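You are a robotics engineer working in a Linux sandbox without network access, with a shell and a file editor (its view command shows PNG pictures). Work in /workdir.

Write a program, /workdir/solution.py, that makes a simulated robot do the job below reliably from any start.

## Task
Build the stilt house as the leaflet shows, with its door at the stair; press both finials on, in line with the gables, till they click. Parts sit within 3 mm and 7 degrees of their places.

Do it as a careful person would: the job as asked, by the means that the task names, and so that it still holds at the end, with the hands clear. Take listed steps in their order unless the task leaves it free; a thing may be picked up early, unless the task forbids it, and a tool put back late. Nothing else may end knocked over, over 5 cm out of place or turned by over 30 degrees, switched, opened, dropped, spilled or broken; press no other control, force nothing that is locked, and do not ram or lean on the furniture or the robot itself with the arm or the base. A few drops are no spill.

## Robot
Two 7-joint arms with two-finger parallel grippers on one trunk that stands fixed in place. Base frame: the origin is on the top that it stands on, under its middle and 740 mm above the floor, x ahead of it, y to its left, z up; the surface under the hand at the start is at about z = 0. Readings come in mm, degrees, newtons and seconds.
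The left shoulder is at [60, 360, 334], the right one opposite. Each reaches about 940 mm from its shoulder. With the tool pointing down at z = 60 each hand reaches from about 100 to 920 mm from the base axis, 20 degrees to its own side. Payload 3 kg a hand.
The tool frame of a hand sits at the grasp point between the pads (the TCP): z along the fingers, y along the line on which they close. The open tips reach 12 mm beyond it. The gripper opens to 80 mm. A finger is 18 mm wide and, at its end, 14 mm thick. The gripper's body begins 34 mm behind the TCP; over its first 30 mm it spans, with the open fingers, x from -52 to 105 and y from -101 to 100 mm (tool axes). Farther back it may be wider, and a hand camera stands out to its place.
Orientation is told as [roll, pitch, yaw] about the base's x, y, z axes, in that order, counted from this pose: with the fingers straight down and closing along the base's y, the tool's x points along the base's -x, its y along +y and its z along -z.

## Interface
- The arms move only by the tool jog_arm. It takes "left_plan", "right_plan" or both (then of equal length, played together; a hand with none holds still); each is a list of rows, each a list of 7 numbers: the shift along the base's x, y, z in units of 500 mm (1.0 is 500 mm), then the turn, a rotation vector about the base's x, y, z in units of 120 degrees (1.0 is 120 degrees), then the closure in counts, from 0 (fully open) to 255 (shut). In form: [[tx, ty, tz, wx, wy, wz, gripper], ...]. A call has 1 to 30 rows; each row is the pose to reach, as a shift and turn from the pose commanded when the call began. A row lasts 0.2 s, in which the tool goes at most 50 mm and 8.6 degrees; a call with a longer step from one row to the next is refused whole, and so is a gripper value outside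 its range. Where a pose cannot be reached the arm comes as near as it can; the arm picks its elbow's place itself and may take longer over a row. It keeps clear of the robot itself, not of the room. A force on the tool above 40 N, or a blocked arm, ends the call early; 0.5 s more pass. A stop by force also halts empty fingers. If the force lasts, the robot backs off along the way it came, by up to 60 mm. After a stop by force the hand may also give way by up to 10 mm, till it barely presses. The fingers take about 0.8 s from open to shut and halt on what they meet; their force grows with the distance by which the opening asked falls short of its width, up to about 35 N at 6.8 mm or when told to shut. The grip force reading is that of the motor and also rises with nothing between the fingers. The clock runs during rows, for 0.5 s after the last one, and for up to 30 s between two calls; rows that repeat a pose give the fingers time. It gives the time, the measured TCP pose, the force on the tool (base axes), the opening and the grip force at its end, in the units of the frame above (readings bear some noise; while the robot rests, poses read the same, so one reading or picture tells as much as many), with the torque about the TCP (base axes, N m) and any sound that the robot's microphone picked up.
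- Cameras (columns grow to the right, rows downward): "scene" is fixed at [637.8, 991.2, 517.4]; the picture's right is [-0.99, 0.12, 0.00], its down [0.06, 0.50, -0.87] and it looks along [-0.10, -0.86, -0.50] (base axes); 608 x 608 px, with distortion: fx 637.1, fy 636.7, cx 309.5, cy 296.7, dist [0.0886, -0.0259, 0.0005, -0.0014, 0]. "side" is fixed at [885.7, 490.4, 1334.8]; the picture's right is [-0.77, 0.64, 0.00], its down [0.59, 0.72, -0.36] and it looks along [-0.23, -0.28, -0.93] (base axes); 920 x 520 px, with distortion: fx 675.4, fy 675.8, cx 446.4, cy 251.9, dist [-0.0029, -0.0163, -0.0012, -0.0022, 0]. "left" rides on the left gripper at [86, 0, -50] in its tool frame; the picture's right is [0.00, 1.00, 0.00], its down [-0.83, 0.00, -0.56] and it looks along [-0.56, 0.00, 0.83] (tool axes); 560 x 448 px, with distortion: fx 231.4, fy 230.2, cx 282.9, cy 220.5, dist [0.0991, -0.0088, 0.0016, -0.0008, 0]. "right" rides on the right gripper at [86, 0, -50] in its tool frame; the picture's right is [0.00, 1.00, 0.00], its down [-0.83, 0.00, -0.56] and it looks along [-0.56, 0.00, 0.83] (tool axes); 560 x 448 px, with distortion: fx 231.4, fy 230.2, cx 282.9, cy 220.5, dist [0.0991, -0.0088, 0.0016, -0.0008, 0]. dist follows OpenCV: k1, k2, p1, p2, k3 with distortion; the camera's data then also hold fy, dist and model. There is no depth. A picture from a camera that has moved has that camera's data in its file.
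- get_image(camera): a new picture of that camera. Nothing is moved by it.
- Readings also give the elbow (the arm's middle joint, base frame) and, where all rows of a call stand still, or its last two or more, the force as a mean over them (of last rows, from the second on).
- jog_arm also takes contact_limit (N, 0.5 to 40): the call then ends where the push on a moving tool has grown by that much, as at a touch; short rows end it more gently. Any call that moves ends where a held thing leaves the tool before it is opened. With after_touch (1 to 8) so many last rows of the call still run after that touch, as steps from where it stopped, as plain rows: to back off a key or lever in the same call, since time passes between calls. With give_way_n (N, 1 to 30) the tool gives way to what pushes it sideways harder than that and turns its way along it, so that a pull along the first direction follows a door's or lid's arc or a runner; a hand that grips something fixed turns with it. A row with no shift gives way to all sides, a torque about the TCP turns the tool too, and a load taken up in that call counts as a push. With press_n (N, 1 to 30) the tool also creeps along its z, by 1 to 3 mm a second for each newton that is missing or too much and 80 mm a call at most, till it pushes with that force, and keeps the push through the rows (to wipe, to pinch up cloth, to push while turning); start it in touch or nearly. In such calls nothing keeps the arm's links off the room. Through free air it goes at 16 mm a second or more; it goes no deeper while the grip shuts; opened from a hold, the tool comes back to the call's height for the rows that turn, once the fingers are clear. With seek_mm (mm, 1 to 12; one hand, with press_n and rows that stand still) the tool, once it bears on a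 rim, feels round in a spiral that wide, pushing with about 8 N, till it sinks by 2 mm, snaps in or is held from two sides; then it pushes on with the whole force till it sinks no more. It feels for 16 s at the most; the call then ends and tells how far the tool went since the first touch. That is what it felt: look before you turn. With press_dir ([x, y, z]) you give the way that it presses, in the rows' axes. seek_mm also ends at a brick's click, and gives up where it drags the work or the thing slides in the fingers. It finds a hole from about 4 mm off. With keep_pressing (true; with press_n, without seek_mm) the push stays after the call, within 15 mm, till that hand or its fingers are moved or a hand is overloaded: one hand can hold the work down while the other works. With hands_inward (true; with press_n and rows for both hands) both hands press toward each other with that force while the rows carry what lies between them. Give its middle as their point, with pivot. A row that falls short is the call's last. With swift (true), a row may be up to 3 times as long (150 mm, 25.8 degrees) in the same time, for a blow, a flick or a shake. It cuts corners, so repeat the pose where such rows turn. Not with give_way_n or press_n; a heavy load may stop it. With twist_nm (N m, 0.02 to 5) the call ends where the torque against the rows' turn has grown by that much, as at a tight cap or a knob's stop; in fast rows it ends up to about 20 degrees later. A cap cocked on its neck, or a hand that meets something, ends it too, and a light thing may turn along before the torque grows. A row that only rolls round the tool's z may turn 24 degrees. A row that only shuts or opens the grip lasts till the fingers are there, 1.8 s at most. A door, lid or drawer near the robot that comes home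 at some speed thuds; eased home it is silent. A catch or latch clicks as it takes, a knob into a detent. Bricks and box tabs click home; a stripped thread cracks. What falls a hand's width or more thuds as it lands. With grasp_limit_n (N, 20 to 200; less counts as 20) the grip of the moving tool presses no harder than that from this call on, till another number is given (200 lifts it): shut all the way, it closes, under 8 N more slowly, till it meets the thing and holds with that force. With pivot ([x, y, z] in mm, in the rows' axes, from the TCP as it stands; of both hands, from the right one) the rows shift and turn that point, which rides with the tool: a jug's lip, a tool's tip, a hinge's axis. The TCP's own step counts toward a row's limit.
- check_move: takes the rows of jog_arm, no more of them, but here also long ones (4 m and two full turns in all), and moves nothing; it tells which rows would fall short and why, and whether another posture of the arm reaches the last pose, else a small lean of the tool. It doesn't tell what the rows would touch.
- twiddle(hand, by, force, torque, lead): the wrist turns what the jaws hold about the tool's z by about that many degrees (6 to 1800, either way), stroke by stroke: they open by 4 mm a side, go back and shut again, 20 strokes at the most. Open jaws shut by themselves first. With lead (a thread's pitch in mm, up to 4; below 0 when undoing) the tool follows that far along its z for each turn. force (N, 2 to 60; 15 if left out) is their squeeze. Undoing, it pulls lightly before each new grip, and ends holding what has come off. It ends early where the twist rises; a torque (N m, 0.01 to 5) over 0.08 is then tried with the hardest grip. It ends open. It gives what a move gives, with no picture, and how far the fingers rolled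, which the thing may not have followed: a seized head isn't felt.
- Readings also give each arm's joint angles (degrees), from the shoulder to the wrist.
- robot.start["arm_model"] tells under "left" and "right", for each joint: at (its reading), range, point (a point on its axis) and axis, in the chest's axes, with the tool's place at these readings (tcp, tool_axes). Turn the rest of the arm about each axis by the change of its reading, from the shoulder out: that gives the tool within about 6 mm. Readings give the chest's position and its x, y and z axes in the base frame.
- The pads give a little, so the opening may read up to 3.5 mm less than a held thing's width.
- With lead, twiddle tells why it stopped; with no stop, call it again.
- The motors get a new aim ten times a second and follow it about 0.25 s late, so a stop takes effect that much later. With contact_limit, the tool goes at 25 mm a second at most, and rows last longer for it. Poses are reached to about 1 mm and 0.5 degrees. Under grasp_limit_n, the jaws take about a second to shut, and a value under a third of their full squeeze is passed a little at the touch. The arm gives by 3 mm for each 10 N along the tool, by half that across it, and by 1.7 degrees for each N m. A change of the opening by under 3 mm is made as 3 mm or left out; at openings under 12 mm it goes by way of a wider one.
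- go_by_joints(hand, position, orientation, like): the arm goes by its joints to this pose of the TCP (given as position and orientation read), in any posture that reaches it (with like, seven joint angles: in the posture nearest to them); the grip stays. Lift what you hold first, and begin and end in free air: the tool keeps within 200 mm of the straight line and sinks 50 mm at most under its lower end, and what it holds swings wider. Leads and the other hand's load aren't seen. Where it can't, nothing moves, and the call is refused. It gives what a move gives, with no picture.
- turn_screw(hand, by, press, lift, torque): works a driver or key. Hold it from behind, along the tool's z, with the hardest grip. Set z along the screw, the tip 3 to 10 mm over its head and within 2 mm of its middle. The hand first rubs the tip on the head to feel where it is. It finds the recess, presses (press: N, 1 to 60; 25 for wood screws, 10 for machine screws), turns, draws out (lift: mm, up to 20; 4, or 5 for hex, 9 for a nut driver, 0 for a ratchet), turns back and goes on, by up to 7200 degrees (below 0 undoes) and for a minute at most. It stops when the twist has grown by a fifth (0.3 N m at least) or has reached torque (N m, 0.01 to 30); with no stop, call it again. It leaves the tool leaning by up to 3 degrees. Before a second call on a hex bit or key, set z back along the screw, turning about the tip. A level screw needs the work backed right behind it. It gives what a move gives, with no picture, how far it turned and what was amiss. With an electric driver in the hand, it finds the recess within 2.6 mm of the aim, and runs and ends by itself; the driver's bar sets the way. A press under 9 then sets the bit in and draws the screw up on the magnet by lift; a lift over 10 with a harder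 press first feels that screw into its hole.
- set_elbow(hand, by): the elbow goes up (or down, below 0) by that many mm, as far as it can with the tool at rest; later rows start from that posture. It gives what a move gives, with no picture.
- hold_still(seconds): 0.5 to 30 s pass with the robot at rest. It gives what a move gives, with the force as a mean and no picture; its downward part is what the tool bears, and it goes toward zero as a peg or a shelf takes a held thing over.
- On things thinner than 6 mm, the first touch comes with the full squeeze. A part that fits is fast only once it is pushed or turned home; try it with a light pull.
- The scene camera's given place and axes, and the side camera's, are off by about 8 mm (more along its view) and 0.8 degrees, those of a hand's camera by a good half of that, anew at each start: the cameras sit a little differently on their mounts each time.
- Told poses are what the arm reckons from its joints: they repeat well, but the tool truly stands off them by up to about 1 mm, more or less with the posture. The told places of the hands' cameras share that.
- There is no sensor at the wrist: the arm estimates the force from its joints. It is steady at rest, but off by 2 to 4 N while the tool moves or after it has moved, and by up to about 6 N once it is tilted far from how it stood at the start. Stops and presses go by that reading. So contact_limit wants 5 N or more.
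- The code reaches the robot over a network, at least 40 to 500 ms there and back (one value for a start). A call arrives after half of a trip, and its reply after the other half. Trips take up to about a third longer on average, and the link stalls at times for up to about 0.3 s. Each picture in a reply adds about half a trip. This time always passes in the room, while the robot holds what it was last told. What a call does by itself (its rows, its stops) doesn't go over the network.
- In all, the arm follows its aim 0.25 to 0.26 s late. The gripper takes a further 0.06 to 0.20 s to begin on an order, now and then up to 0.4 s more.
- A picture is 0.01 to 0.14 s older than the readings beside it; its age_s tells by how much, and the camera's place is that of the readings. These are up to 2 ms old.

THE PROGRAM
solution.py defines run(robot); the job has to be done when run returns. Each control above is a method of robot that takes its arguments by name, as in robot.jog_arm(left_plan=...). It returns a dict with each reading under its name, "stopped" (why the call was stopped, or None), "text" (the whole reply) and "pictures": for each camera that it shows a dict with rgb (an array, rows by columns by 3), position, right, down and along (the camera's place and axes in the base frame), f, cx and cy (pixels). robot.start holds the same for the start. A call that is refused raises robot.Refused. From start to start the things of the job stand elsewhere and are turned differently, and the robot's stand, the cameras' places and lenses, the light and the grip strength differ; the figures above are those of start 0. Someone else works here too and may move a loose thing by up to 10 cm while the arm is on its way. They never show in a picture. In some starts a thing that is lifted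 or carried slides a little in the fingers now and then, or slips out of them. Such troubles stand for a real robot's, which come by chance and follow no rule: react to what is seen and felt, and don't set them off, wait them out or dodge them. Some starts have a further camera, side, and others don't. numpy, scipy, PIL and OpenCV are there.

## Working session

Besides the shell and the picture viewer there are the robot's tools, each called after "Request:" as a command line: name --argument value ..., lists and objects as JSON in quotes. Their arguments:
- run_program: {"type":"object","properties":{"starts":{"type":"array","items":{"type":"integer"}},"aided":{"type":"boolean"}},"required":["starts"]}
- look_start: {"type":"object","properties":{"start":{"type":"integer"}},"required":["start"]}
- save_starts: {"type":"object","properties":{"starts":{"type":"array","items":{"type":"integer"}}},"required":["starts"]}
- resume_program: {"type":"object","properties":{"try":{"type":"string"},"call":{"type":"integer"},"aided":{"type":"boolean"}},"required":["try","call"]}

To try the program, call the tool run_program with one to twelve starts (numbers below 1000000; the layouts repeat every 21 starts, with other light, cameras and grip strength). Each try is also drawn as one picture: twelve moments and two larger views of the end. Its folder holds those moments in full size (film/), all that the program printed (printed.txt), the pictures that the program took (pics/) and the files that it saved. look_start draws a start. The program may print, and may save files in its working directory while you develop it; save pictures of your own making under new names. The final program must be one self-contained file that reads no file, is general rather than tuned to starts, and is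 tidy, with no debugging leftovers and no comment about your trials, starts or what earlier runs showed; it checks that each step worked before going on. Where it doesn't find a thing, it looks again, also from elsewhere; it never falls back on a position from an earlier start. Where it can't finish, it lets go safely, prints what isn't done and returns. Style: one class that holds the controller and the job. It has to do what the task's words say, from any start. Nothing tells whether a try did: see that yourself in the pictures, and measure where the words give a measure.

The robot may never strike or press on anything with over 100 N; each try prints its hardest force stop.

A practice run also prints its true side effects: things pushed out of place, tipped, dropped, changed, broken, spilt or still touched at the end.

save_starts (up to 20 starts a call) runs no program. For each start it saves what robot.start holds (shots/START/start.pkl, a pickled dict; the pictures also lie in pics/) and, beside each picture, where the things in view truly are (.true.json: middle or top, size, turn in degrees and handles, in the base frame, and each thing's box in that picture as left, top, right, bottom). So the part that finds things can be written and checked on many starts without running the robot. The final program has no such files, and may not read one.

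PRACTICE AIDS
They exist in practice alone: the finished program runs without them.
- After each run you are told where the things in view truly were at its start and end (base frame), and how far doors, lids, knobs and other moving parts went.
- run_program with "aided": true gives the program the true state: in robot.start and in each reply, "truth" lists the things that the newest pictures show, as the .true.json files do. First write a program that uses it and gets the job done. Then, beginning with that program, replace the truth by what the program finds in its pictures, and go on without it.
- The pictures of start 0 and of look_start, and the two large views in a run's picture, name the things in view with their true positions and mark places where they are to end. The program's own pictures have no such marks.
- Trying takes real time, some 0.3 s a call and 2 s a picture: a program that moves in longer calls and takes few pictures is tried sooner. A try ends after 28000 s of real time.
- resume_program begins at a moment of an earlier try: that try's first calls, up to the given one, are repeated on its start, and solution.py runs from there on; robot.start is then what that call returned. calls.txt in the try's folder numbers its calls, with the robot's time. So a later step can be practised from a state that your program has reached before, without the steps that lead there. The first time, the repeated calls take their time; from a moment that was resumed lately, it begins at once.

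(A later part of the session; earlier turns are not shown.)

```bash
cd /workdir; cat src/p92*; cat dev/ff.sh dev/fake.py dev/harness.py dev/build.sh
```

```text
    # ------------------------------------------------------------------ the job

    def make_seats(self):
        """The leaflet's steps: each part, what bears it, its place there, and how deep it goes in."""
        steps = [("stilt", "board", (x, y, 6), 0, 12) for y in (44, 2) for x in (-44, 44)]
        steps += [("floor", "board", (0, 23, 66), 0, 11),
                  ("window wall", "floor", (0, 35.5, 8), 0, 8),
                  ("door wall", "floor", (0, -35.5, 8), 0, 8),
                  ("gable", "floor", (-59.5, 0, 8), 90, 8), ("gable", "floor", (59.5, 0, 8), 90, 8),
                  ("jar", "board", (47, -62, 13), 0, 5), ("stair", "board", (0, -53.5, 13), 0, 5),
                  ("roof", "floor", (0, 0, 40.3), 0, 12),
                  ("finial", "roof", (-57, 0, 82), 0, 8), ("finial", "roof", (57, 0, 82), 0, 8)]
        return [Record(kind=kind, base=self.of_kind(base)[0], entry=entry, clicked=False, mishaps=0,
                       pose=self.pose(place, (0, 0, yaw))) for kind, base, place, yaw, entry in steps]

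    def of_kind(self, kind):
        return [thing for thing in self.things if thing.kind == kind]

    def twins(self, seat):
        """The ways in which a part may go into its seat; a finial first goes on loose, turned anyhow."""
        if seat.kind == "finial":
            return [self.pose((0, 0, 2.5), (0, 0, yaw)) for yaw in range(0, 360, 20)]
        return self.shapes[seat.kind].twins

    def goals(self, seat):
        return [seat.base.pose @ seat.pose @ twin for twin in self.twins(seat)]

    def lay_aside(self, thing, plan):
        if not self.holder(thing):
            self.pick(thing, plan)
        self.put_down(plan)

    def pass_on(self, thing, plan):
        """Hands a part over; one that lies is only picked up, and measured for a new plan."""
        if self.holder(thing):
            self.hand_over(plan)
        else:
            self.pick(thing, plan.first)
            self.measure_load(plan.first.arm, [self.look(plan.first.arm)])

    def plan_regrip(self, thing, goals):
        """A move that lays a part down so that one hand can then bring it to a goal, or None."""
        known = {}
        return self.plan_aside(thing, self.first_rests(thing.kind)[0],
                               lambda: self.plan_move(thing, goals, None, self.FAIR_COST, known))

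    def clear_neighbour(self, thing, goals):
        """Lays aside a loose part that hinders another one, where it lies or at its goal."""
        places = np.array([self.middle(thing), goals[0][:3, 3]])
        loose = sorted(filter(self.is_loose, self.standing(thing)),
                       key=lambda each: cdist(self.carry(each.pose, each.shape.corners), places).min())
        stuck = not self.plan_move(thing, [thing.pose])
        for count in range(1, 6 if stuck else 3):
            with self.supposing(loose[:count], self.pose((0, 0, -1000))):
                helps = (self.plan_move(thing, [thing.pose]) if stuck else
                         self.plan_move(thing, goals, dearest=self.FAIR_COST) or self.plan_regrip(thing, goals))
            for other in loose[count - 1::-1] if helps else []:
                if plan := self.plan_aside(other, other.pose):
                    self.lay_aside(other, plan)
                    return True
        return False

    def make_way(self, thing, goals):
        """Does one thing toward bringing a part to a goal, if one hand cannot do that at once."""
        held = self.holder(thing)
        if (held or thing.astray) and (plan := self.plan_pass(thing, goals)):
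            self.pass_on(thing, plan)
        elif plan := (self.plan_regrip(thing, goals)
                      or (held or thing.astray) and self.plan_aside(thing, thing.pose)):
            self.lay_aside(thing, plan)
        elif held or not self.clear_neighbour(thing, goals):
            if held or not (plan := self.plan_pass(thing, goals)):
                return False
            self.pass_on(thing, plan)
        return True

    def candidates(self, seat):
        """The parts for a seat: one that is held or lies on the board, or else all, the farthest first."""
        things = [thing for thing in self.of_kind(seat.kind) if not thing.seat]
        things.sort(key=lambda thing: (thing.astray, -thing.pose[0, 3]))
        return ([thing for thing in things if self.holder(thing)]
                or [thing for thing in things if thing.astray and
                    abs(self.carry(inv(self.board.pose), self.middle(thing))[:2]).max() < 110] or things)

    def choose(self, seat):
        """A part for a seat and a plan for it, after making way for it if need be."""
        dearest = self.FAIR_COST
        for rounds_left in range(10, -1, -1):
            things, goals = self.candidates(seat), self.goals(seat)
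            for thing in things:
                if plan := self.plan_move(thing, goals, dearest=dearest):
                    return thing, plan
            if dearest == np.inf:
                break
            if rounds_left < 2 or not any(self.make_way(thing, goals) for thing in things):
                dearest = np.inf
        seat.mishaps += 3
        self.lose(things[0], "cannot be gripped")

    def fill(self, seat):
        thing, plan = self.choose(seat)
        twin = self.twins(seat)[plan.index]
        if not self.holder(thing):
            self.post_watcher(thing, plan.place, seat.entry + 7, plan.pick)
            self.pick(thing, plan)
        self.travel(plan.arm, plan.place.top)
        seat.clicked = False
        self.insert(plan.arm, seat, twin)
        self.check_seat(plan.arm, thing)

    def occupant(self, seat):
        return next((thing for thing in self.things if thing.seat is seat), None)

    def open_seats(self):
        return [seat for seat in self.seats
                if not self.occupant(seat) or (seat.kind == "finial" and not seat.clicked)]

    def work_on(self, seat):
        """Does what is next for a seat. After a mishap the job goes on from how things then are."""
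        try:
            if self.occupant(seat):
                self.press_on(self.occupant(seat), seat)
            else:
                self.fill(seat)
        except RuntimeError as mishap:
            seat.mishaps += 1
            if seat.mishaps > 7:
                raise
            print(f"Trying again: {mishap}.")
        self.find_missing()

    def inspect(self):
        """Looks at the finished house from all round."""
        views = self.look_about(self.middle(self.board) + (0, 0, 90), 290, 40, 3)
        self.check_things(self.house(), views)
        self.find_missing()

    def build(self):
        self.take_stock()
        self.seats = self.make_seats()
        for _ in range(2):
            while seats := self.open_seats():
                self.work_on(seats[0])
            self.inspect()
            if not self.open_seats():
                break
        for arm in self.arms.values():
            self.park(arm)


def run(robot):
    StiltHouseBuilder(robot).build()
#!/bin/bash
cd /workdir/dev; export OMP_NUM_THREADS=1 OPENBLAS_NUM_THREADS=1
echo ${@:-$(seq 0 20)} | tr ' ' '\n' | timeout 560 xargs -P2 -n1 python fake.py 2>&1 | sort -n
"""kinematic stand-in: plans the whole job on a saved layout without pictures"""
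import sys; sys.path.insert(0,'/workdir/dev'); sys.path.insert(0,'/tmp')
from off import *
from scipy.spatial import ConvexHull
from scipy.spatial.transform import Rotation
import json,traceback
def layout(s):
    th={}
    for f in sum([glob.glob(f'/workdir/shots/{k}/pics/*.true.json') for k in (s+21,s)],[]):
        for t in json.load(open(f))['things']:
            key=[k for k in th if k[0]==t['name'] and norm(np.subtract(k[1],t['centre']))<10]
            th[key[0] if key else (t['name'],tuple(t['centre']))]=t
    b=B(NS(start=pickle.load(open(f'/workdir/shots/{s}/start.pkl','rb')))); b.things=[true_thing(b,t) for t in th.values()]
    for h,a in b.arms.items(): b.make_view(a,b.robot.start['pictures'][h])
    b.table=ConvexHull([b.middle(t)[:2] for t in b.things if t.kind!='leaflet']).equations
    for r in b.RACKS: b.add_rack(r)
    if not any(t.kind=='leaflet' for t in b.things): b.things.append(b.make_thing('leaflet',b.pose((225,50,0),(0,0,0))))
    b.board=b.of_kind('board')[0]
    return b
def faked(b,log):
    b.rowcount=0
    def jog(arm,poses,**k):
        b.rowcount+=len(poses)+3
        st=b.follow(arm,poses)
        if st is None: log.append(f'!reach {arm.name}'); return False
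        if poses: arm.tool,arm.joints=poses[-1],st[-1].joints
        arm.opening=80*(1-arm.closure/255) if arm.closure<255 else arm.width if arm.load else b.width
        if arm.load: arm.load.pose=arm.tool@arm.grasp
        g=b.gap_between(arm,b.other(arm))
        if g<5 and not b.passing: log.append(f'!arms {g:.0f}')
        if 'press_n' in k: b.clicked=True
        return True
    b.jog=jog
    def cp(arm,j): arm.joints=j; b.rowcount+=13; b.resets+=1; return True
    b.change_posture=cp; b.resets=0
    park=b.park; b.parks=0
    def pk(arm): b.parks+=1; park(arm)
    b.park=pk
    def look(arm): arm.view=b.changed(b.imagined_view(arm,b.other(arm)),tool=arm.tool); return arm.view
    b.look=look; b.fit=lambda *a,**k:None; b.merit=lambda *a,**k:0.9; b.search_about=lambda *a,**k:0.9; b.take_stock=lambda:None
    grip=b.grip; close=b.close_on
    def co(arm,t,g,poses): b.width=g.width; return close(arm,t,g,poses)
    b.close_on=co; ho=b.hand_over
    def h(plan): log.append(f'PASS {plan.first.arm.name[0]} w{plan.first.grasp.width}>{plan.second.grasp.width} leans {b.lean(plan.giving.near.tool,(0,0,-1)):.0f}/{b.lean(plan.taking.near.tool,(0,0,-1)):.0f}'); b.passing=True; ho(plan); b.passing=False
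    b.hand_over=h; b.passing=False
    def seek(t): log.append('SEEK'); t.pose=t.last; return []
    b.seek=seek; miss=b.miss
    def m(t): t.last=t.pose; miss(t)
    b.miss=m; b.check_things=lambda *a:None
    def g(t,p):
        grip(t,p); a,c=p.pick.low,p.place.low
        log.append(f"{t.kind[:4]} {p.arm.name[0]} {b.lean(a.tool,(0,0,-1)):.0f}/{b.lean(c.tool,(0,0,-1)):.0f} c{p.cost:.0f}"+''.join(f' g{x:.0f}' for x in [min(b.hand_gap(e.tool,e.opening,b.standing(t)) for e in(a,c))] if x<8))
    b.grip=g
    lower=b.lower
    def l(arm,goal,entry):
        if len(b.free_spots(arm.load))>=0: log[-1]+=' v%d/%d'%tuple(b.visible_edges(a.view,arm.load,b.things)[3].sum() for a in(arm,b.other(arm)))
        return lower(arm,goal,entry)
    b.lower=l
    pd=b.put_down
    def p(plan): pd(plan); log[-1]+=f' ASIDE'
    b.put_down=p
if __name__=='__main__':
    for s in map(int,sys.argv[1:]):
        b=layout(s); log=[]; faked(b,log); t0=time.time()
        try: b.build()
        except Exception as e: log.append('FAIL '+(str(e) if isinstance(e,RuntimeError) else traceback.format_exc()))
        print(s,f'{time.time()-t0:.0f}s {b.rowcount*.2:.0f}s r{b.resets} p{b.parks}','; '.join(l for l in log if not (l[:6] in('stil r','gabl r','floo l','roof l','wind r','door r') and ' g' not in l and '/0 ' not in l[-6:]+' ' and 'ASIDE' not in l)),flush=True)


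# ================= dev harness =================
import pickle, time, os, sys, traceback
np.set_printoptions(precision=1, suppress=True, linewidth=200)
_print = print; _log = []
def print(*a, loud=False, **k):
    if not _log: _log.append(open('log.txt', 'w'))
    _print(*a, file=_log[0], flush=True, **k)
    if loud or str(a[0]).startswith(('Trying', 'Not done', 'FAIL', 'END', 'MISHAPS')): _print(*a, **k)
class Rec:
    fuse = None
    def jog_arm(s, **kw):
        """test only: lets a load go after it has been carried some way"""
        key = s.fuse and s.fuse[0] + '_plan'
        if key in kw and kw[key][0][6] == 255 and len(kw) == 1:
            rows = np.array(kw[key]); way = np.cumsum(norm(np.diff(rows[:, :3] * 500, axis=0, prepend=np.zeros((1, 3))), axis=1))
            if way[-1] < s.fuse[1]: s.fuse[1] -= way[-1]
            else:
                k = int(np.argmax(way >= s.fuse[1])); rows = kw[key][:k + 2]; c = max(0, int(255 * (1 - (s.fuse[2] + 14) / 80))); s.fuse = None
                rows = [r[:6] + [c if i >= k else 255] for i, r in enumerate(rows)]; jog = s.__getattr__('jog_arm')
                jog(**{key: rows + rows[-1:] * 3}); rep = jog(**{key: [[0] * 6 + [255]]})
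                print('DROP injected at call', s.n, np.round(rep[key[:-4] + 'position']))
                return dict(rep, stopped='the held thing left the tool')
        return s.__getattr__('jog_arm')(**kw)
    def __init__(s, robot): s.r = robot; s.start = robot.start; s.n = 0; s.f = open('replay.pkl', 'wb'); s.last = None; s.dump('start', {}, robot.start); s.Refused = robot.Refused; s.clock = 0
    def dump(s, name, kw, rep):
        rep = dict(rep); rep['pictures'] = {k: dict(p, rgb=cv2.imencode('.png', p['rgb'])[1]) for k, p in (rep.get('pictures') or {}).items()}
        pickle.dump((name, kw, rep), s.f); s.f.flush()
    def __getattr__(s, name):
        def call(**kw):
            rep = getattr(s.r, name)(**kw); s.n += 1; s.dump(name, kw, rep); s.last = rep; s.clock = rep.get('clock', s.clock)
            if name != 'get_image':
                extra = [l for l in rep['text'].split('\n') if 'sound' in l or 'heard' in l or 'out of reach' in l]
                if rep.get('stopped') or extra: print(f'   [{s.n}] {name} stopped={str(rep.get("stopped"))[:150]}', *[e[:150] for e in extra])
            return rep
        return call
B = StiltHouseBuilder
def wrap(name, after=None, before=None):
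    if not hasattr(B, name): return
    f = getattr(B, name)
    def g(s, *a, **k):
        c = before(s, *a, **k) if before else None
        r = f(s, *a, **k)
        if after: after(s, r, c, *a, **k)
        return r
    setattr(B, name, g)
def dd(s, a, b): return '%s %s' % s.difference(a, b)
def _merit(s, r, c, *a, **k): s.m = r
wrap('merit', _merit)
exec(open('/workdir/dev/logs.py').read())
def plain(t): return dict(vars(t), shape=None, seat=getattr(t.seat, 'number', t.seat))
def index(s, t): return ([i for i, x in enumerate(s.things) if x is t] + [t and plain(t)])[0]
def state(s, full=False):
    arms = {h: dict(vars(a), view=None, load=index(s, a.load), sightings=a.sightings[:10] if full else []) for h, a in s.arms.items()}
    return dict(things=[plain(t) for t in s.things], missing=[plain(t) for t in s.missing], table=s.table, arms=arms, start={k: v for k, v in s.start0.items() if k != 'pictures'} if full else None)
def checkpoint(s, tag): pickle.dump(state(s, True), open(f'cp_{tag}.pkl', 'wb'))
def snapshot(s, tag, views, subjects):
    if not isinstance(s.robot, Rec): return
    st = state(s); st['views'] = [dict(vars(v), arm=v.arm.name, image=None, maps=None, tints=None, relief=None) for v in views]; st['subjects'] = [index(s, t) for t in subjects]; st['call'] = s.robot.n
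    pickle.dump(('snap', tag, st), s.robot.f)
def _look(s, r, c, *a): r.call = s.robot.n
wrap('look', _look)
def caller():
    f = sys._getframe()
    while f.f_code.co_name in ('caller', '<lambda>', 'g', '<genexpr>', '<listcomp>'): f = f.f_back
    return f.f_code.co_name
wrap('merit', lambda s, r, c, t, views: caller() != 'find' and snapshot(s, caller(), views, [t]))
wrap('fit', before=lambda s, views, groups, *a, **k: caller() != 'find' and snapshot(s, 'pre ' + caller(), views, groups[0][0] if groups else []))
def restore(robot, path):
    st = pickle.load(open(path, 'rb')); live = robot.start; robot.start = st['start']; s = B(robot); s.start0 = st['start']
    for h, a in s.arms.items(): vars(a).update(st['arms'][h])
    s.things = [Record(**dict(t, shape=s.shapes[t['kind']])) for t in st['things']]; s.board = s.of_kind('board')[0]; s.table = st.get('table'); s.missing = [Record(**dict(t, shape=s.shapes[t['kind']])) for t in st.get('missing', [])]
    for a in s.arms.values(): a.load = s.things[a.load] if isinstance(a.load, int) else None
    s.note_readings(robot.hold_still(seconds=0.5))
    for a in s.arms.values(): s.look(a)
    return s
_seats = B.make_seats
def seats(s):
    L = _seats(s)
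    for k, x in enumerate(L): x.number = k
    for t in s.things:
        if isinstance(t.seat, int): t.seat = L[t.seat]
    return L[:globals().get('LIMIT', 99)]
B.make_seats = seats
def run(robot):
    robot = Rec(robot) if 'replaying' not in vars(type(robot)) else robot; t0 = time.time()
    if globals().get('RESUME'):
        s = restore(robot, RESUME); s.take_stock = lambda: None
    else:
        s = B(robot); s.start0 = robot.start
    globals()['S'] = s
    try: (globals().get('MAIN') or B.build)(s)
    except Exception as e: print('FAIL', e if type(e) is RuntimeError else traceback.format_exc()[-900:])
    checkpoint(s, robot.n)
    print(f'END clock {robot.clock:.0f} cpu {time.process_time():.0f} real {time.time() - t0:.0f} calls {robot.n}')
    print('MISHAPS', [(x.kind, x.mishaps) for x in s.seats if x.mishaps], 'OPEN', [x.kind for x in s.open_seats()])
#!/bin/bash
# build.sh final | dev ["extra python" | file]
cd /workdir
cat $(ls src/p*.py | LC_ALL=C sort) > solution.py
if [ "$1" != final ]; then cat dev/harness.py >> solution.py; if [ -f "$2" ]; then cat "$2" >> solution.py; else echo -e "$2" >> solution.py; fi; fi
python -c "import solution"
```

```bash
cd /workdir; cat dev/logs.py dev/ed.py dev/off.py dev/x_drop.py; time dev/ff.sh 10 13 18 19
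```

```text
def _fill(s, seat, *a, **k): checkpoint(s, f'{s.robot.n}'); print(f'== {seat.kind} {seat.number} @call {s.robot.n} t={s.robot.clock:.0f}')
wrap('work_on', before=_fill)
def _find(s, r, c, kind, views, rests, near=None, level=True):
    print(f'{kind[:6]} {r[1]:.2f}', r[0] and s.middle(r[0]).round().astype(int), end='; ') if not near else print(f'   find level={level} {r[1]:.2f}', r[0] and (s.middle(r[0]).round(), r[0].pose[:3, 2].round(2).tolist()))
wrap('find', _find)
wrap('take_stock', lambda s, r, c: print('\neyes', *[dd(s, np.eye(4), a.eye) for a in s.arms.values()]))
wrap('search_about', lambda s, r, *a, **k: setattr(s, 'm', r))
wrap('approach', before=lambda s, r: print(' plan', f'{r.arm.name} c{r.cost:.0f} w{r.grasp.width} lean {s.lean(r.pick.low.tool,(0,0,-1)):.0f}/{s.lean(r.place.low.tool,(0,0,-1)):.0f} open {r.pick.low.opening:.0f}/{r.place.low.opening:.0f}'))
wrap('confirm', lambda s, r, c, t, *a: print(f' [{s.robot.n}] confirm m{s.m:.2f}', dd(s, c, t.pose)), lambda s, t, *a: t.pose)
def _load(s, r, c, arm, views, base=None):
    m = s.m; s.merit(arm.load, views); print(f' [{s.robot.n}] load m{m:.2f}/{s.m:.2f}', dd(s, c[0], arm.grasp), 'base', base and dd(s, c[1], base.pose), 'vis', [int(s.visible_edges(v, arm.load, s.things)[3].sum()) for v in views])
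wrap('measure_load', _load, lambda s, arm, views, base=None: (arm.grasp, base and base.pose))
wrap('lower', lambda s, r, c, arm, goal, *a: print(f' lower {r:.1f} F', arm.force, 'off', s.difference(goal, arm.tool @ arm.grasp)[0]))
wrap('put_down', lambda s, r, c, plan: print(' put down', plan.pose[:3, 3]))
wrap('check_seat', lambda s, r, c, arm, t: print(f' [{s.robot.n}] seat m{s.m:.2f}', dd(s, t.seat.base.pose @ t.seat.pose @ min(t.shape.twins, key=lambda w: abs(s.twist(t.seat.base.pose @ t.seat.pose @ w, t.pose))), t.pose)))
wrap('jog', lambda s, r, c, arm, poses, **k: 'press_n' in k and print(f' press {k["press_n"]} F', arm.force, (arm.tool - c)[:3, 3], arm.opening, s.clicked), lambda s, arm, *a, **k: arm.tool)
def _miss(s, t): print(f' [{s.robot.n}] MISS {t.kind} by {sys._getframe(2).f_code.co_name} m{getattr(s, "m", 0):.2f} at', s.middle(t), 'held' if s.holder(t) else '')
wrap('miss', before=_miss)
wrap('find_missing', before=lambda s: s.missing and checkpoint(s, f'{s.robot.n}'))
wrap('best_place', lambda s, r, c, t, views, d: print(f'  [{s.robot.n}] best place {t.kind} m{r[1]:.2f} views {len(views)}', s.middle(r[0]), r[0].pose[:3, 2].round(2).tolist()))
wrap('inspect', before=lambda s: print(f'== inspect @call {s.robot.n} t={s.robot.clock:.0f}'))
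wrap('check_things', before=lambda s, things, views: print('  check', *[f'{t.kind[:4]} {s.merit(t, views):.2f}/{sum(s.visible_edges(v, t, s.things)[3].sum() for v in views):.0f}' for t in things]))

def _arm_drop(s, r, c, t, plan):
    if not isinstance(s.robot, Rec): return
    if not hasattr(s, 'dice'): s.dice = np.random.default_rng(int(abs(s.start0['left_position'][0]) * 10) + globals().get('SEED', 0)); s.dropped = []
    s.robot.fuse = None
    if plan.grasp.width != 4 and s.dice.random() < globals().get('DROPS', {}).get(t.kind, 0) and len(s.dropped) < globals().get('MOST', 99) and (t.kind not in s.dropped or globals().get('AGAIN')):
        s.dropped.append(t.kind); s.robot.fuse = [plan.arm.name, s.dice.uniform(30, 300), plan.grasp.width]
wrap('grip', _arm_drop)
def sub(f,a,b):
    import glob
    f=glob.glob(f'/workdir/src/{f}*')[0] if '/' not in f else f
    s=open(f).read(); assert s.count(a)==1,(f,a,s.count(a)); open(f,'w').write(s.replace(a,b))
def method(f,name,new):
    """replaces a whole method (or deletes it)"""
    import glob,re
    f=glob.glob(f'/workdir/src/{f}*')[0]; s=open(f).read()
    m=re.search(r'(    @staticmethod\n)?    def '+name+r'\(.*?(?=\n    (def |@|# ---)|\n\ndef |\Z)',s,re.S); assert m,name
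    new=new.strip('\n'); open(f,'w').write(s[:m.start()]+(new+'\n'+s[m.end():] if new else s[m.end()+1:]))
"""offline harness"""
import sys,glob,pickle,time,numpy as np,cv2
sys.path.insert(0,'/workdir/dev')
from mos import mosaic
from types import SimpleNamespace as NS
from numpy.linalg import inv,norm
np.set_printoptions(precision=2,suppress=True,linewidth=200)
def build():
    src=''.join(open(f).read() for f in sorted(glob.glob('/workdir/src/p*.py')))
    open('/tmp/sol_off.py','w').write(src)
    g={'__name__':'sol'}; exec(compile(src,'/tmp/sol_off.py','exec'),g); return g['StiltHouseBuilder']
B=build()
KIND={'garden board':'board','house floor':'floor','tiled stair':'stair','model jar':'jar','house roof':'roof','crossed finial':'finial'}
def true_thing(b,t):
    k=KIND.get(t['name'],t['name']); c=np.array(t['centre'],float); T=b.spun(t['yaw'])
    if k=='finial': T=T@b.pose(turn=(0,90,0))
    if k=='leaflet': T=T@b.spun(-90)
    sh=b.shapes[k]; T[:3,3]=c-T[:3,:3]@sh.middle
    if k in('board','floor','stair','jar','roof','leaflet'): T[2,3]=0
    return b.make_thing(k,T)
def setarms(b,l):
    for h,a in b.arms.items():
        for k,v in l['arms'][h].items(): setattr(a,k,v)
        a.tool=b.moved(a.told,a.bias)
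def survey(f):
    d=pickle.load(open(f,'rb')); b=B(NS(start=d['start'])); V=[]; th={}
    for l in d['log']:
        setarms(b,l); v=b.make_view(b.arms[l['hand']],l['pic']); v.tag=l['tag']; V.append(v)
        for t in l['truth']: th[(t['name'],tuple(t['centre']))]=t
    return b,V,[true_thing(b,t) for t in th.values()],list(th.values())
SURV=sorted(glob.glob('/workdir/runs/00[78]*/survey.pkl'))
def draw(b,v,things,scale=1,crop=None,size=300,pad=15,dots=True):
    P=[b.visible_edges(v,t,list(things)+b.without(b.things,things))[1] for t in things]; uv=np.vstack(P+[np.zeros((0,2))])
    if crop is not None and len(crop):
        q=np.vstack([b.project(v,b.carry(inv(b.camera(v))@t.pose,t.shape.corners)) for t in crop]).clip(0,560)
        c=(q.min(0)+q.max(0))/2; s=size/((q.max(0)-q.min(0)).max()+2*pad); M=np.array([[s,0,size/2-s*c[0]],[0,s,size/2-s*c[1]]]); sz=(size,size)
    else: M=np.array([[scale,0,0],[0,scale,0.]]); sz=(int(560*scale),int(448*scale))
    im=cv2.warpAffine(v.image,M,sz,flags=cv2.INTER_CUBIC).clip(0,255); im=(255*(im/255)**0.8).astype(np.uint8)
    if dots:
        for u in uv@M[:,:2].T+M[:,2]:
            x,y=int(round(u[0])),int(round(u[1]))
            if 0<=x<sz[0] and 0<=y<sz[1]: im[y:y+1+(M[0,0]>2),x:x+1+(M[0,0]>2)]=(0,0,255)
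    return im
def cal_survey(f):
    b,V,T,raw=survey(f); e=pickle.load(open('/workdir/dev/eyes.pkl','rb'))[f]
    for h,a in b.arms.items(): a.eye=e[h]
    return b,V,T
def ortho(b,v,T,xr,yr,s=2,grid=20):
    xs=np.arange(xr[0],xr[1],1/s); ys=np.arange(yr[1],yr[0],-1/s); X,Y=np.meshgrid(xs,ys)
    uv=b.project(v,b.carry(inv(b.camera(v))@T,np.stack([X,Y,0*X],-1))).astype(np.float32)
    im=cv2.remap(v.image,uv,None,cv2.INTER_CUBIC).clip(0,255).astype(np.uint8)
    if grid:
        for x in range(int(np.ceil(xr[0]/grid)*grid),xr[1],grid):
            for y in range(int(np.ceil(yr[0]/grid)*grid),yr[1],grid):
                cv2.circle(im,(int((x-xr[0])*s),int((yr[1]-y)*s)),1 if (x%100 or y%100) else 3,(0,0,255) if x and y else (255,0,255),-1)
    return im
def err(b,t,T):
    sym={'stilt':4,'floor':2,'roof':2,'gable':2,'window wall':2,'door wall':2,'finial':2,'jar':36}.get(t.kind,1); best=None
    for o in T:
        if o.kind==t.kind:
            for k in range(sym):
                s,r=b.difference(o.pose@b.spun(360*k/sym),t.pose); s=b.middle(t)-b.middle(o); e=(norm(s)+norm(r),s,r)
                if best is None or e[0]<best[0]: best=e
    return best[1],best[2]

DROPS = dict.fromkeys(['stilt', 'window wall', 'door wall', 'gable', 'jar', 'stair', 'roof', 'floor'], 1); AGAIN = True
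def MAIN(s):
    s.take_stock(); s.seats = S_ = s.make_seats(); used = []
    floor = s.board.pose @ S_[4].pose
    for k in (5, 0, 7, 1, 6, 9, 10, 11, 4):
        seat = S_[k]; base = s.board.pose if seat.base is s.board else floor
        for t in sorted(s.without(s.of_kind(seat.kind), used), key=lambda t: -t.pose[0, 3]):
            plan = s.plan_move(t, [base @ seat.pose @ w for w in s.twins(seat)], dearest=200)
            if plan: break
        else: print('Trying: no plan for', seat.kind); continue
        used.append(t); print('==', seat.kind, s.robot.n)
        try: s.pick(t, plan); s.travel(plan.arm, plan.place.top); s.robot.fuse[1] = 0; s.glide(plan.arm, s.raised(plan.arm.tool, 3))
        except RuntimeError as e: print(e)
        try: s.find_missing()
        except RuntimeError as e: print('FAIL', e); s.missing = []
        pickle.dump(dict(state(s, True), subject=index(s, t)), open(f'fall_{k}.pkl', 'wb'))
        print('FELL', t.kind, s.robot.n, s.middle(t), t.pose[2, :3].round(2).tolist(), round(s.lowest(t)))
Trying again: the finial cannot be gripped.
Trying again: the finial cannot be gripped.
Trying again: the gable cannot be gripped.
Trying again: the left hand finds no way.
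Trying again: the left hand finds no way.
Trying again: the left hand finds no way.
Trying again: the left hand finds no way.
Trying again: the left hand finds no way.
Trying again: the left hand finds no way.
Trying again: the left hand finds no way.
10 22s 455s r22 p2 wind l 10/10 c34 v120/409; door r 0/0 c26 g8 v104/385; jar l 20/20 c51 g5 v164/66; !reach left; stai l 20/20 c84 g5 v34/187; fini l 10/10 c14 v249/14 ASIDE; fini l 20/70 c109 g6 v210/94; fini l 0/0 c5; SEEK; FAIL the finial cannot be gripped
13 44s 417s r18 p2 door r 0/0 c26 g8 v142/430; gabl l 0/0 c18 v115/218; jar l 20/20 c34 g7 v164/71; stai l 20/20 c79 g5 v34/163; fini l 40/50 c93 g8 v169/102; fini l 0/0 c1; SEEK; FAIL the finial cannot be gripped
18 30s 717s r35 p25 wind l 0/0 c37 g6 v141/376; door r 0/0 c24 g8 v145/388; jar l 20/20 c35 g7 v164/72; stai l 20/20 c83 g5 v33/154; fini l 20/70 c115 g5 v182/80; fini l 0/0 c5; !reach left; !reach left; !reach left; !reach left; !reach left; !reach left; !reach left; !reach left; !reach left; !reach left; !reach left; !reach left; !reach left; !reach left; !reach left; !reach left; !reach left; !reach left; !reach left; !reach left; !reach left; !reach left; !reach left; !reach left; !reach left; !reach left; !reach left; !reach left; !reach left; !reach left; !reach left; !reach left; FAIL the left hand finds no way
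19 10s 247s r6 p2 wind l 10/10 c26 v120/415; door l 0/0 c19 g8 v141/429; gabl l 0/0 c12 v115/244; SEEK; FAIL the gable cannot be gripped
real	0m55.286s
user	1m47.695s
sys	0m0.284s
```

```bash
cd /workdir/dev; cat > dbg.py <<'EOF'
from fake import *
s=int(sys.argv[1]); b=layout(s); log=[]; faked(b,log)
class Stop(Exception): pass
lose=b.lose
def l(t,r):
    if 'cannot be' in r: b.t=t; raise Stop
    lose(t,r)
b.lose=l
try: b.build()
except Stop: pass
print(log[-4:]); t=b.t; seat=b.open_seats()[0]; goals=b.goals(seat)
print(t.kind,t.pose.round(2),'goal',goals[0][:3,3], 'board yaw',b.twist(np.eye(4),b.board.pose))
print('headroom',b.has_headroom(t,t.pose),b.has_headroom(t,goals[0]))
for x in b.standing(t):
    if norm(b.middle(x)-b.middle(t))<250: print(x.kind,b.middle(x))
known={}
O=list(itertools.islice(b.options(t,[t.pose],list(b.arms.values()),b.grasps(t.shape),known),400))
print(len(O),'pick options', sum(b.in_reach(t,o,known) for o in O))
O=list(itertools.islice(b.options(t,goals,list(b.arms.values()),b.grasps(t.shape),known),400))
print(len(O),'place options', sum(b.in_reach(t,o,known) for o in O))
print('spots',b.free_spots(t))
EOF
sed -i '1a import itertools' dbg.py; for s in 10 13 19; do python dbg.py $s; done
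```

```text
['roof l 0/0 c2 v463/311', 'fini l 10/10 c14 v249/14 ASIDE', 'fini l 20/70 c109 g6 v210/94', 'fini l 0/0 c5']
finial [[  0.    -0.21   0.98 233.25]
 [  0.     0.98   0.21 314.44]
 [ -1.     0.     0.     8.  ]
 [  0.     0.     0.     1.  ]] goal [563.09  97.92 190.8 ] board yaw -6.000000000000001
headroom True True
0 pick options 0
400 place options 348
spots [array([540., 390.]), array([540., 480.]), array([450., 390.])]
['stai l 20/20 c79 g5 v34/163', 'roof l 0/0 c3 v461/307', 'fini l 40/50 c93 g8 v169/102', 'fini l 0/0 c1']
finial [[ -0.    -0.48  -0.87 263.98]
 [  0.    -0.87   0.48 325.7 ]
 [ -1.     0.     0.     8.  ]
 [  0.     0.     0.     1.  ]] goal [490.   152.77 190.8 ] board yaw 88.0
headroom True True
4 pick options 0
400 place options 346
spots [array([540., 420.]), array([540., 510.]), array([630., 390.])]
['floo l 0/0 c2 v369/364', 'wind l 10/10 c26 v120/415', 'door l 0/0 c19 g8 v141/429', 'gabl l 0/0 c12 v115/244']
gable [[  0.   -1.    0.  348. ]
 [  1.    0.    0.  -60. ]
 [  0.    0.    1.   15.5]
 [  0.    0.    0.    1. ]] goal [389.2  147.22  74.  ] board yaw 10.999999999999998
headroom True True
board [452. 136.   9.]
stilt [400.41 170.8   41.5 ]
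stilt [408.43 129.57  41.5 ]
floor [447.61 158.58  84.  ]
window wall [454.39 123.73  95.  ]
leaflet [207.  48. 132.]
wall rack [430.5 -60.    8. ]
stilt rack [ 420. -195.    9.]
0 pick options 0
256 place options 172
spots [array([390., 570.]), array([540., 390.]), array([480., 330.])]
```

```bash
cd /workdir/dev; cat >> dbg.py <<'EOF'
import collections
why=collections.Counter()
G=b.grasps(t.shape)
for arm in b.arms.values():
  for g in G:
    tool=t.pose@g.tool
    if b.awkwardness(arm,tool,65)==np.inf: continue
    c,o=b.room_at(t,t.pose,g,(4,7,10),2)
    if not o:
        gaps=[round(float(b.hand_gap(b.over(tool,h),g.width+8,b.standing(t),10)),1) for h in (0,12,30,60)]
        own=[round(float(b.box_gap(b.hand_boxes(g.width+8),b.over(tool,h),[t],2)),1) for h in (0,12,30,60)]
        why[arm.name,'room',g.width]+=1
        if arm.name=='left' and b.lean(tool,(0,0,-1))<25 and g.cost<10: print(g.width,g.cost,b.lean(tool,(0,0,-1)).round(),tool[:3,3],gaps,own)
        continue
    st=b.stance(arm,tool,opening=o,load=t,grasp=inv(g.tool))
    why[arm.name,'no stance' if not st else 'ok' if b.access(arm,t,t.pose,g,o) else 'access',g.width]+=1
print(why)
EOF
for s in 10 13 19; do python dbg.py $s | tail -n +6; done; cat /tmp/src_017/p8* | head -90
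```

```text
headroom True True
0 pick options 0
400 place options 348
spots [array([540., 390.]), array([540., 480.]), array([450., 390.])]
16 6.0 20.0 [240.04 315.88  13.64] [0.0, -20.1, -25.6, -28.7] [2.0, 2.0, 2.0, 2.0]
16 9.0 20.0 [239.04 315.67  16.46] [-24.3, -20.1, -27.6, -29.0] [2.0, 2.0, 2.0, 2.0]
16 6.0 20.0 [240.04 315.88  13.64] [0.0, -20.1, -25.6, -28.7] [2.0, 2.0, 2.0, 2.0]
16 9.0 20.0 [239.04 315.67  16.46] [-24.3, -20.1, -27.6, -29.0] [2.0, 2.0, 2.0, 2.0]
16 6.0 10.0 [241.03 316.09  13.91] [-5.2, -3.4, -4.9, -1.1] [2.0, 2.0, 2.0, 2.0]
16 9.0 10.0 [240.52 315.99  16.86] [-5.2, -3.7, -5.4, -3.0] [2.0, 2.0, 2.0, 2.0]
16 6.0 10.0 [241.03 316.09  13.91] [-8.0, -2.5, -4.9, -1.1] [2.0, 2.0, 2.0, 2.0]
16 9.0 10.0 [240.52 315.99  16.86] [-0.2, -3.7, -5.4, -3.0] [2.0, 2.0, 2.0, 2.0]
16 6.0 0.0 [242.05 316.31  14.  ] [-8.0, -8.0, -8.0, -8.0] [2.0, 2.0, 2.0, 2.0]
16 9.0 0.0 [242.05 316.31  17.  ] [-8.0, -8.0, -8.0, -8.0] [2.0, 2.0, 2.0, 2.0]
16 6.0 0.0 [242.05 316.31  14.  ] [-8.0, -8.0, -8.0, -8.0] [2.0, 2.0, 2.0, 2.0]
16 9.0 0.0 [242.05 316.31  17.  ] [-8.0, -8.0, -8.0, -8.0] [2.0, 2.0, 2.0, 2.0]
16 6.0 10.0 [243.07 316.53  13.91] [-8.0, -8.0, -8.0, -8.0] [2.0, 2.0, 2.0, 2.0]
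16 9.0 10.0 [243.58 316.64  16.86] [-8.0, -8.0, -8.0, -8.0] [2.0, 2.0, 2.0, 2.0]
16 6.0 10.0 [243.07 316.53  13.91] [-8.0, -8.0, -8.0, -8.0] [2.0, 2.0, 2.0, 2.0]
16 9.0 10.0 [243.58 316.64  16.86] [-8.0, -8.0, -8.0, -8.0] [2.0, 2.0, 2.0, 2.0]
16 6.0 20.0 [244.06 316.74  13.64] [0.0, -8.0, -8.0, -8.0] [2.0, 2.0, 2.0, 2.0]
16 9.0 20.0 [245.06 316.95  16.46] [-8.0, -8.0, -8.0, -8.0] [2.0, 2.0, 2.0, 2.0]
16 6.0 20.0 [244.06 316.74  13.64] [0.0, -8.0, -8.0, -8.0] [2.0, 2.0, 2.0, 2.0]
16 9.0 20.0 [245.06 316.95  16.46] [-8.0, -8.0, -8.0, -8.0] [2.0, 2.0, 2.0, 2.0]
16 6.6 20.0 [242.   316.3   13.64] [0.0, -18.3, -23.8, -26.7] [2.0, 2.0, 2.0, 2.0]
16 9.6 20.0 [241.   316.09  16.46] [-22.4, -18.3, -25.8, -27.0] [2.0, 2.0, 2.0, 2.0]
16 6.6 20.0 [242.   316.3   13.64] [0.0, -18.3, -23.8, -26.7] [2.0, 2.0, 2.0, 2.0]
16 9.6 20.0 [241.   316.09  16.46] [-22.4, -18.3, -25.8, -27.0] [2.0, 2.0, 2.0, 2.0]
16 6.6 10.0 [242.99 316.51  13.91] [-3.7, -1.9, -2.9, -8.0] [2.0, 2.0, 2.0, 2.0]
16 9.6 10.0 [242.48 316.4   16.86] [-3.7, -1.8, -3.4, -1.2] [2.0, 2.0, 2.0, 2.0]
16 6.6 10.0 [242.99 316.51  13.91] [-8.0, -0.6, -2.9, -8.0] [2.0, 2.0, 2.0, 2.0]
16 9.6 10.0 [242.48 316.4   16.86] [-8.0, -1.8, -3.4, -1.2] [2.0, 2.0, 2.0, 2.0]
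16 6.6 0.0 [244.01 316.73  14.  ] [-8.0, -8.0, -8.0, -8.0] [2.0, 2.0, 2.0, 2.0]
16 9.6 0.0 [244.01 316.73  17.  ] [-8.0, -8.0, -8.0, -8.0] [2.0, 2.0, 2.0, 2.0]
16 6.6 0.0 [244.01 316.73  14.  ] [-8.0, -8.0, -8.0, -8.0] [2.0, 2.0, 2.0, 2.0]
16 9.6 0.0 [244.01 316.73  17.  ] [-8.0, -8.0, -8.0, -8.0] [2.0, 2.0, 2.0, 2.0]
16 6.6 10.0 [245.03 316.94  13.91] [-8.0, -8.0, -8.0, -8.0] [2.0, 2.0, 2.0, 2.0]
16 9.6 10.0 [245.54 317.05  16.86] [-8.0, -8.0, -8.0, -8.0] [2.0, 2.0, 2.0, 2.0]
16 6.6 10.0 [245.03 316.94  13.91] [-8.0, -8.0, -8.0, -8.0] [2.0, 2.0, 2.0, 2.0]
16 9.6 10.0 [245.54 317.05  16.86] [-8.0, -8.0, -8.0, -8.0] [2.0, 2.0, 2.0, 2.0]
16 6.6 20.0 [246.01 317.15  13.64] [0.0, -8.0, -8.0, -8.0] [2.0, 2.0, 2.0, 2.0]
16 9.6 20.0 [247.02 317.37  16.46] [-8.0, -8.0, -8.0, -8.0] [2.0, 2.0, 2.0, 2.0]
16 6.6 20.0 [246.01 317.15  13.64] [0.0, -8.0, -8.0, -8.0] [2.0, 2.0, 2.0, 2.0]
16 9.6 20.0 [247.02 317.37  16.46] [-8.0, -8.0, -8.0, -8.0] [2.0, 2.0, 2.0, 2.0]
Counter({('left', 'room', 16): 76, ('right', 'room', 16): 76, ('left', 'room', 34.3): 38, ('right', 'room', 34.3): 38})
headroom True True
4 pick options 0
400 place options 346
spots [array([540., 420.]), array([540., 510.]), array([630., 390.])]
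16 6.0 20.0 [257.9  329.07  13.64] [0.0, -8.0, -8.0, -8.0] [2.0, 2.0, 2.0, 2.0]
16 9.0 20.0 [258.8  328.57  16.46] [-8.0, -8.0, -8.0, -8.0] [2.0, 2.0, 2.0, 2.0]
16 6.0 20.0 [257.9  329.07  13.64] [0.0, -8.0, -8.0, -8.0] [2.0, 2.0, 2.0, 2.0]
16 9.0 20.0 [258.8  328.57  16.46] [-8.0, -8.0, -8.0, -8.0] [2.0, 2.0, 2.0, 2.0]
16 6.0 10.0 [257.02 329.56  13.91] [-8.0, -8.0, -8.0, -8.0] [2.0, 2.0, 2.0, 2.0]
16 9.0 10.0 [257.47 329.3   16.86] [-8.0, -8.0, -8.0, -8.0] [2.0, 2.0, 2.0, 2.0]
16 6.0 10.0 [257.02 329.56  13.91] [-8.0, -8.0, -8.0, -8.0] [2.0, 2.0, 2.0, 2.0]
16 9.0 10.0 [257.47 329.3   16.86] [-8.0, -8.0, -8.0, -8.0] [2.0, 2.0, 2.0, 2.0]
16 6.0 0.0 [256.11 330.06  14.  ] [-8.0, -8.0, -8.0, -8.0] [2.0, 2.0, 2.0, 2.0]
16 9.0 0.0 [256.11 330.06  17.  ] [-8.0, -8.0, -8.0, -8.0] [2.0, 2.0, 2.0, 2.0]
16 6.0 0.0 [256.11 330.06  14.  ] [-8.0, -8.0, -8.0, -8.0] [2.0, 2.0, 2.0, 2.0]
16 9.0 0.0 [256.11 330.06  17.  ] [-8.0, -8.0, -8.0, -8.0] [2.0, 2.0, 2.0, 2.0]
16 6.0 10.0 [255.2  330.57  13.91] [-8.0, -8.0, -8.0, -8.0] [2.0, 2.0, 2.0, 2.0]
16 9.0 10.0 [254.74 330.82  16.86] [-8.0, -8.0, -8.0, -8.0] [2.0, 2.0, 2.0, 2.0]
16 6.0 10.0 [255.2  330.57  13.91] [-8.0, -8.0, -8.0, -8.0] [2.0, 2.0, 2.0, 2.0]
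16 9.0 10.0 [254.74 330.82  16.86] [-8.0, -8.0, -8.0, -8.0] [2.0, 2.0, 2.0, 2.0]
16 6.0 20.0 [254.31 331.06  13.64] [0.0, -4.1, -9.6, -11.8] [2.0, 2.0, 2.0, 2.0]
16 9.0 20.0 [253.42 331.55  16.46] [-8.2, -4.4, -11.3, -12.3] [2.0, 2.0, 2.0, 2.0]
16 6.0 20.0 [254.31 331.06  13.64] [0.0, -4.1, -9.6, -11.8] [2.0, 2.0, 2.0, 2.0]
16 9.0 20.0 [253.42 331.55  16.46] [-8.2, -4.4, -11.3, -12.3] [2.0, 2.0, 2.0, 2.0]
16 6.6 20.0 [256.15 330.04  13.64] [0.0, -8.0, -8.0, -8.0] [2.0, 2.0, 2.0, 2.0]
16 9.6 20.0 [257.05 329.54  16.46] [-8.0, -8.0, -8.0, -8.0] [2.0, 2.0, 2.0, 2.0]
16 6.6 20.0 [256.15 330.04  13.64] [0.0, -8.0, -8.0, -8.0] [2.0, 2.0, 2.0, 2.0]
16 9.6 20.0 [257.05 329.54  16.46] [-8.0, -8.0, -8.0, -8.0] [2.0, 2.0, 2.0, 2.0]
16 6.6 10.0 [255.27 330.52  13.91] [-8.0, -8.0, -8.0, -8.0] [2.0, 2.0, 2.0, 2.0]
16 9.6 10.0 [255.73 330.27  16.86] [-8.0, -8.0, -8.0, -8.0] [2.0, 2.0, 2.0, 2.0]
16 6.6 10.0 [255.27 330.52  13.91] [-8.0, -8.0, -8.0, -8.0] [2.0, 2.0, 2.0, 2.0]
16 9.6 10.0 [255.73 330.27  16.86] [-8.0, -8.0, -8.0, -8.0] [2.0, 2.0, 2.0, 2.0]
16 6.6 0.0 [254.36 331.03  14.  ] [-8.0, -8.0, -8.0, -8.0] [2.0, 2.0, 2.0, 2.0]
16 9.6 0.0 [254.36 331.03  17.  ] [-8.0, -8.0, -8.0, -8.0] [2.0, 2.0, 2.0, 2.0]
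16 6.6 0.0 [254.36 331.03  14.  ] [-8.0, -8.0, -8.0, -8.0] [2.0, 2.0, 2.0, 2.0]
16 9.6 0.0 [254.36 331.03  17.  ] [-8.0, -8.0, -8.0, -8.0] [2.0, 2.0, 2.0, 2.0]
16 6.6 10.0 [253.45 331.54  13.91] [-8.0, -8.0, -8.0, -8.0] [2.0, 2.0, 2.0, 2.0]
16 9.6 10.0 [252.99 331.79  16.86] [-8.0, -8.0, -8.0, -8.0] [2.0, 2.0, 2.0, 2.0]
16 6.6 10.0 [253.45 331.54  13.91] [-8.0, -8.0, -8.0, -8.0] [2.0, 2.0, 2.0, 2.0]
16 9.6 10.0 [252.99 331.79  16.86] [-8.0, -8.0, -8.0, -8.0] [2.0, 2.0, 2.0, 2.0]
16 6.6 20.0 [252.56 332.02  13.64] [0.0, -5.9, -11.5, -13.8] [2.0, 2.0, 2.0, 2.0]
16 9.6 20.0 [251.67 332.52  16.46] [-10.0, -6.2, -13.3, -14.3] [2.0, 2.0, 2.0, 2.0]
16 6.6 20.0 [252.56 332.02  13.64] [0.0, -5.9, -11.5, -13.8] [2.0, 2.0, 2.0, 2.0]
16 9.6 20.0 [251.67 332.52  16.46] [-10.0, -6.2, -13.3, -14.3] [2.0, 2.0, 2.0, 2.0]
Counter({('left', 'room', 16): 76, ('right', 'room', 16): 76, ('left', 'room', 34.3): 36, ('right', 'room', 34.3): 36, ('left', 'no stance', 34.3): 2, ('right', 'access', 34.3): 2})
headroom True True
board [452. 136.   9.]
stilt [400.41 170.8   41.5 ]
stilt [408.43 129.57  41.5 ]
floor [447.61 158.58  84.  ]
window wall [454.39 123.73  95.  ]
leaflet [207.  48. 132.]
wall rack [430.5 -60.    8. ]
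stilt rack [ 420. -195.    9.]
0 pick options 0
256 place options 172
spots [array([390., 570.]), array([540., 390.]), array([480., 330.])]
5 0.0 0.0 [348.  -60.   85.5] [-1.7, 4.3, 10.0, 10.0] [2.0, 2.0, 2.0, 2.0]
5 0.0 0.0 [348.  -60.   85.5] [-1.7, 4.3, 10.0, 10.0] [2.0, 2.0, 2.0, 2.0]
5 0.0 10.0 [348.  -60.   85.5] [-1.9, 3.7, 10.0, 10.0] [2.0, 2.0, 2.0, 2.0]
5 0.0 10.0 [348.  -60.   85.5] [-1.9, 3.7, 10.0, 10.0] [2.0, 2.0, 2.0, 2.0]
5 0.0 20.0 [348.  -60.   85.5] [-4.6, 1.7, 10.0, 10.0] [2.0, 2.0, 2.0, 2.0]
5 0.0 20.0 [348.  -60.   85.5] [-4.6, 1.7, 10.0, 10.0] [2.0, 2.0, 2.0, 2.0]
5 0.0 20.0 [348.  -60.   85.5] [-5.4, -0.6, 7.9, 10.0] [2.0, 2.0, 2.0, 2.0]
5 0.0 20.0 [348.  -60.   85.5] [-5.4, -0.6, 7.9, 10.0] [2.0, 2.0, 2.0, 2.0]
5 0.0 10.0 [348.  -60.   85.5] [-4.1, 2.3, 10.0, 10.0] [2.0, 2.0, 2.0, 2.0]
5 0.0 10.0 [348.  -60.   85.5] [-4.1, 2.3, 10.0, 10.0] [2.0, 2.0, 2.0, 2.0]
5 2.4 0.0 [348.  -60.   93.5] [1.9, 8.0, 10.0, 10.0] [2.0, 2.0, 2.0, 2.0]
5 2.4 0.0 [348.  -60.   93.5] [1.9, 8.0, 10.0, 10.0] [2.0, 2.0, 2.0, 2.0]
5 2.4 10.0 [348.  -60.   93.5] [1.7, 7.3, 10.0, 10.0] [2.0, 2.0, 2.0, 2.0]
5 2.4 10.0 [348.  -60.   93.5] [1.7, 7.3, 10.0, 10.0] [2.0, 2.0, 2.0, 2.0]
5 2.4 20.0 [348.  -60.   93.5] [0.6, 4.9, 10.0, 10.0] [2.0, 2.0, 2.0, 2.0]
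5 2.4 20.0 [348.  -60.   93.5] [0.6, 4.9, 10.0, 10.0] [2.0, 2.0, 2.0, 2.0]
5 2.4 20.0 [348.  -60.   93.5] [-2.5, 3.7, 10.0, 10.0] [2.0, 2.0, 2.0, 2.0]
5 2.4 20.0 [348.  -60.   93.5] [-2.5, 3.7, 10.0, 10.0] [2.0, 2.0, 2.0, 2.0]
5 2.4 10.0 [348.  -60.   93.5] [0.0, 5.6, 10.0, 10.0] [2.0, 2.0, 2.0, 2.0]
5 2.4 10.0 [348.  -60.   93.5] [0.0, 5.6, 10.0, 10.0] [2.0, 2.0, 2.0, 2.0]
Counter({('left', 'room', 5): 68, ('right', 'room', 5): 68})
    # ------------------------------------------------------------------ choosing grips

    def grasps(self, shape):
        """The ways to hold a part: its pose in the tool frame, the width and a cost for each."""
        if shape.grasps is None:
            shape.grasps = []
            part = Record(kind="part", shape=shape, pose=np.eye(4))
            first, _, usual, _ = shape.pinches[0]
            for point, axis, width, backs in shape.pinches:
                pinch = self.pose(point)
                across = np.array((0, 1, 0) if axis[2] else (0, 0, -1))
                pinch[:3, :3] = np.transpose([np.cross(axis, across), axis, across])
                for angle, flip, back in itertools.product(range(0, 360, 10), (0, 180), backs):
                    tool = pinch @ self.pose(turn=(0, angle, 0)) @ self.pose((0, 0, -back), (0, 0, flip))
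                    if all(self.box_gap(self.hand_boxes(width + slack), tool, [part], 3) > gap
                           for slack, gap in ((6, 2), (1, 0.3))):
                        cost = back + 0.3 * norm(np.subtract(point, first)) + 2 * (width - usual)
                        shape.grasps.append(Record(pose=inv(tool), width=width, cost=cost))
        return shape.grasps

    def room_at(self, thing, pose, grasp, slacks, least):
        """A cost for how tight it is to come down on a part at a pose, and the best opening."""
        tool, things = pose @ inv(grasp.pose), self.standing(thing)
        part, best = self.changed(thing, pose=pose), (np.inf, None)
        for slack in slacks:
            opening, gap = min(grasp.width + 2 * slack, self.FULL_OPENING), np.inf
            for passing in (self.raised(tool, height) for height in (0, 12, 30, 60)):
                gap = min(gap, self.hand_gap(passing, opening, things, most=10))
                if gap < least:
                    break
                if self.box_gap(self.hand_boxes(opening), passing, [part], most=2) < least:
                    break
            else:
                best = min(best, (max(0, 9 - gap) ** 2 + 1.5 * (slacks[-1] - slack), opening))
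            if gap < least:
                break
        if best[1] and self.free_share(self.carry(tool, self.CAMERA_PLACE),
                                       self.middle(part)[None], things)[0] < 1:
            return best[0] + 25, best[1]
        return best

    def access(self, arm, thing, pose, grasp, opening):
        """An arm's stances at a part with this pose and clear above it, or None if it has none."""
        tool, things = pose @ inv(grasp.pose), self.standing(thing)
        stance = self.stance(arm, tool, opening=opening, load=thing, grasp=grasp.pose)
        if not stance:
            return None
        for rise in range(30, 200, 10):
            top = self.raised(tool, rise)
            if min(self.hand_gap(top, opening, things + [self.changed(thing, pose=pose)]),
                   self.load_gap(thing.shape, top @ grasp.pose, things)) >= self.TRAVEL_GAP:
                break
        way = self.follow(stance, self.line(tool, top))
        if not way or min(self.link_gap(each, things) for each in [stance] + way) < self.TRAVEL_GAP:
            return None
        gap = functools.partial(self.gap_to_things, things=things)
        if not any(self.leg(way[-1], corners, gap) for corners in self.porches(way[-1])):
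            return None
        return Record(low=stance, top=way[-1], rise=rise)

    def awkwardness(self, arm, tool):
        """A cost for a pose that grows with its lean and turn, and across the robot's middle."""
        return (self.lean(tool, (0, 0, -1)) ** 1.5 / 8 + 0.02 * abs(self.twist(self.TOOL_DOWN, tool))
                + 0.15 * max(0, -tool[1, 3] * np.sign(arm.points[0, 1])))

    def holder(self, thing):
        return next((arm for arm in self.arms.values() if arm.load is thing), None)

    def move_options(self, thing, goals, grasps):
        """Arms, grips and goals for moving a part, each with a cost that leaves the room aside."""
        holder = self.holder(thing)
        if holder:
            grasps = [Record(pose=holder.grasp, width=holder.width, cost=0)]
        for arm, grasp in itertools.product([holder] if holder else self.arms.values(), grasps):
            tool = thing.pose @ inv(grasp.pose)
            if holder or self.lean(tool, (0, 0, -1)) < 65:
                cost = grasp.cost + self.awkwardness(arm, tool)
                for index, goal in enumerate(goals):
                    end = goal @ inv(grasp.pose)
                    if self.lean(end, (0, 0, -1)) < 95:
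                        yield cost + self.awkwardness(arm, end), arm, grasp, index

    def plan_move(self, thing, goals, grasps=None, dearest=np.inf, known=None):
        """An arm, a grip and one of the goals that suit each other, with room to spare, or None.

        The cheapest options are checked first for room, which adds to their cost, then for reach.
        What is worked out on the way is kept in known.
        """
        options = list(self.move_options(thing, goals, grasps or self.grasps(thing.shape)))
        held, known = self.holder(thing) is not None, {} if known is None else known
```

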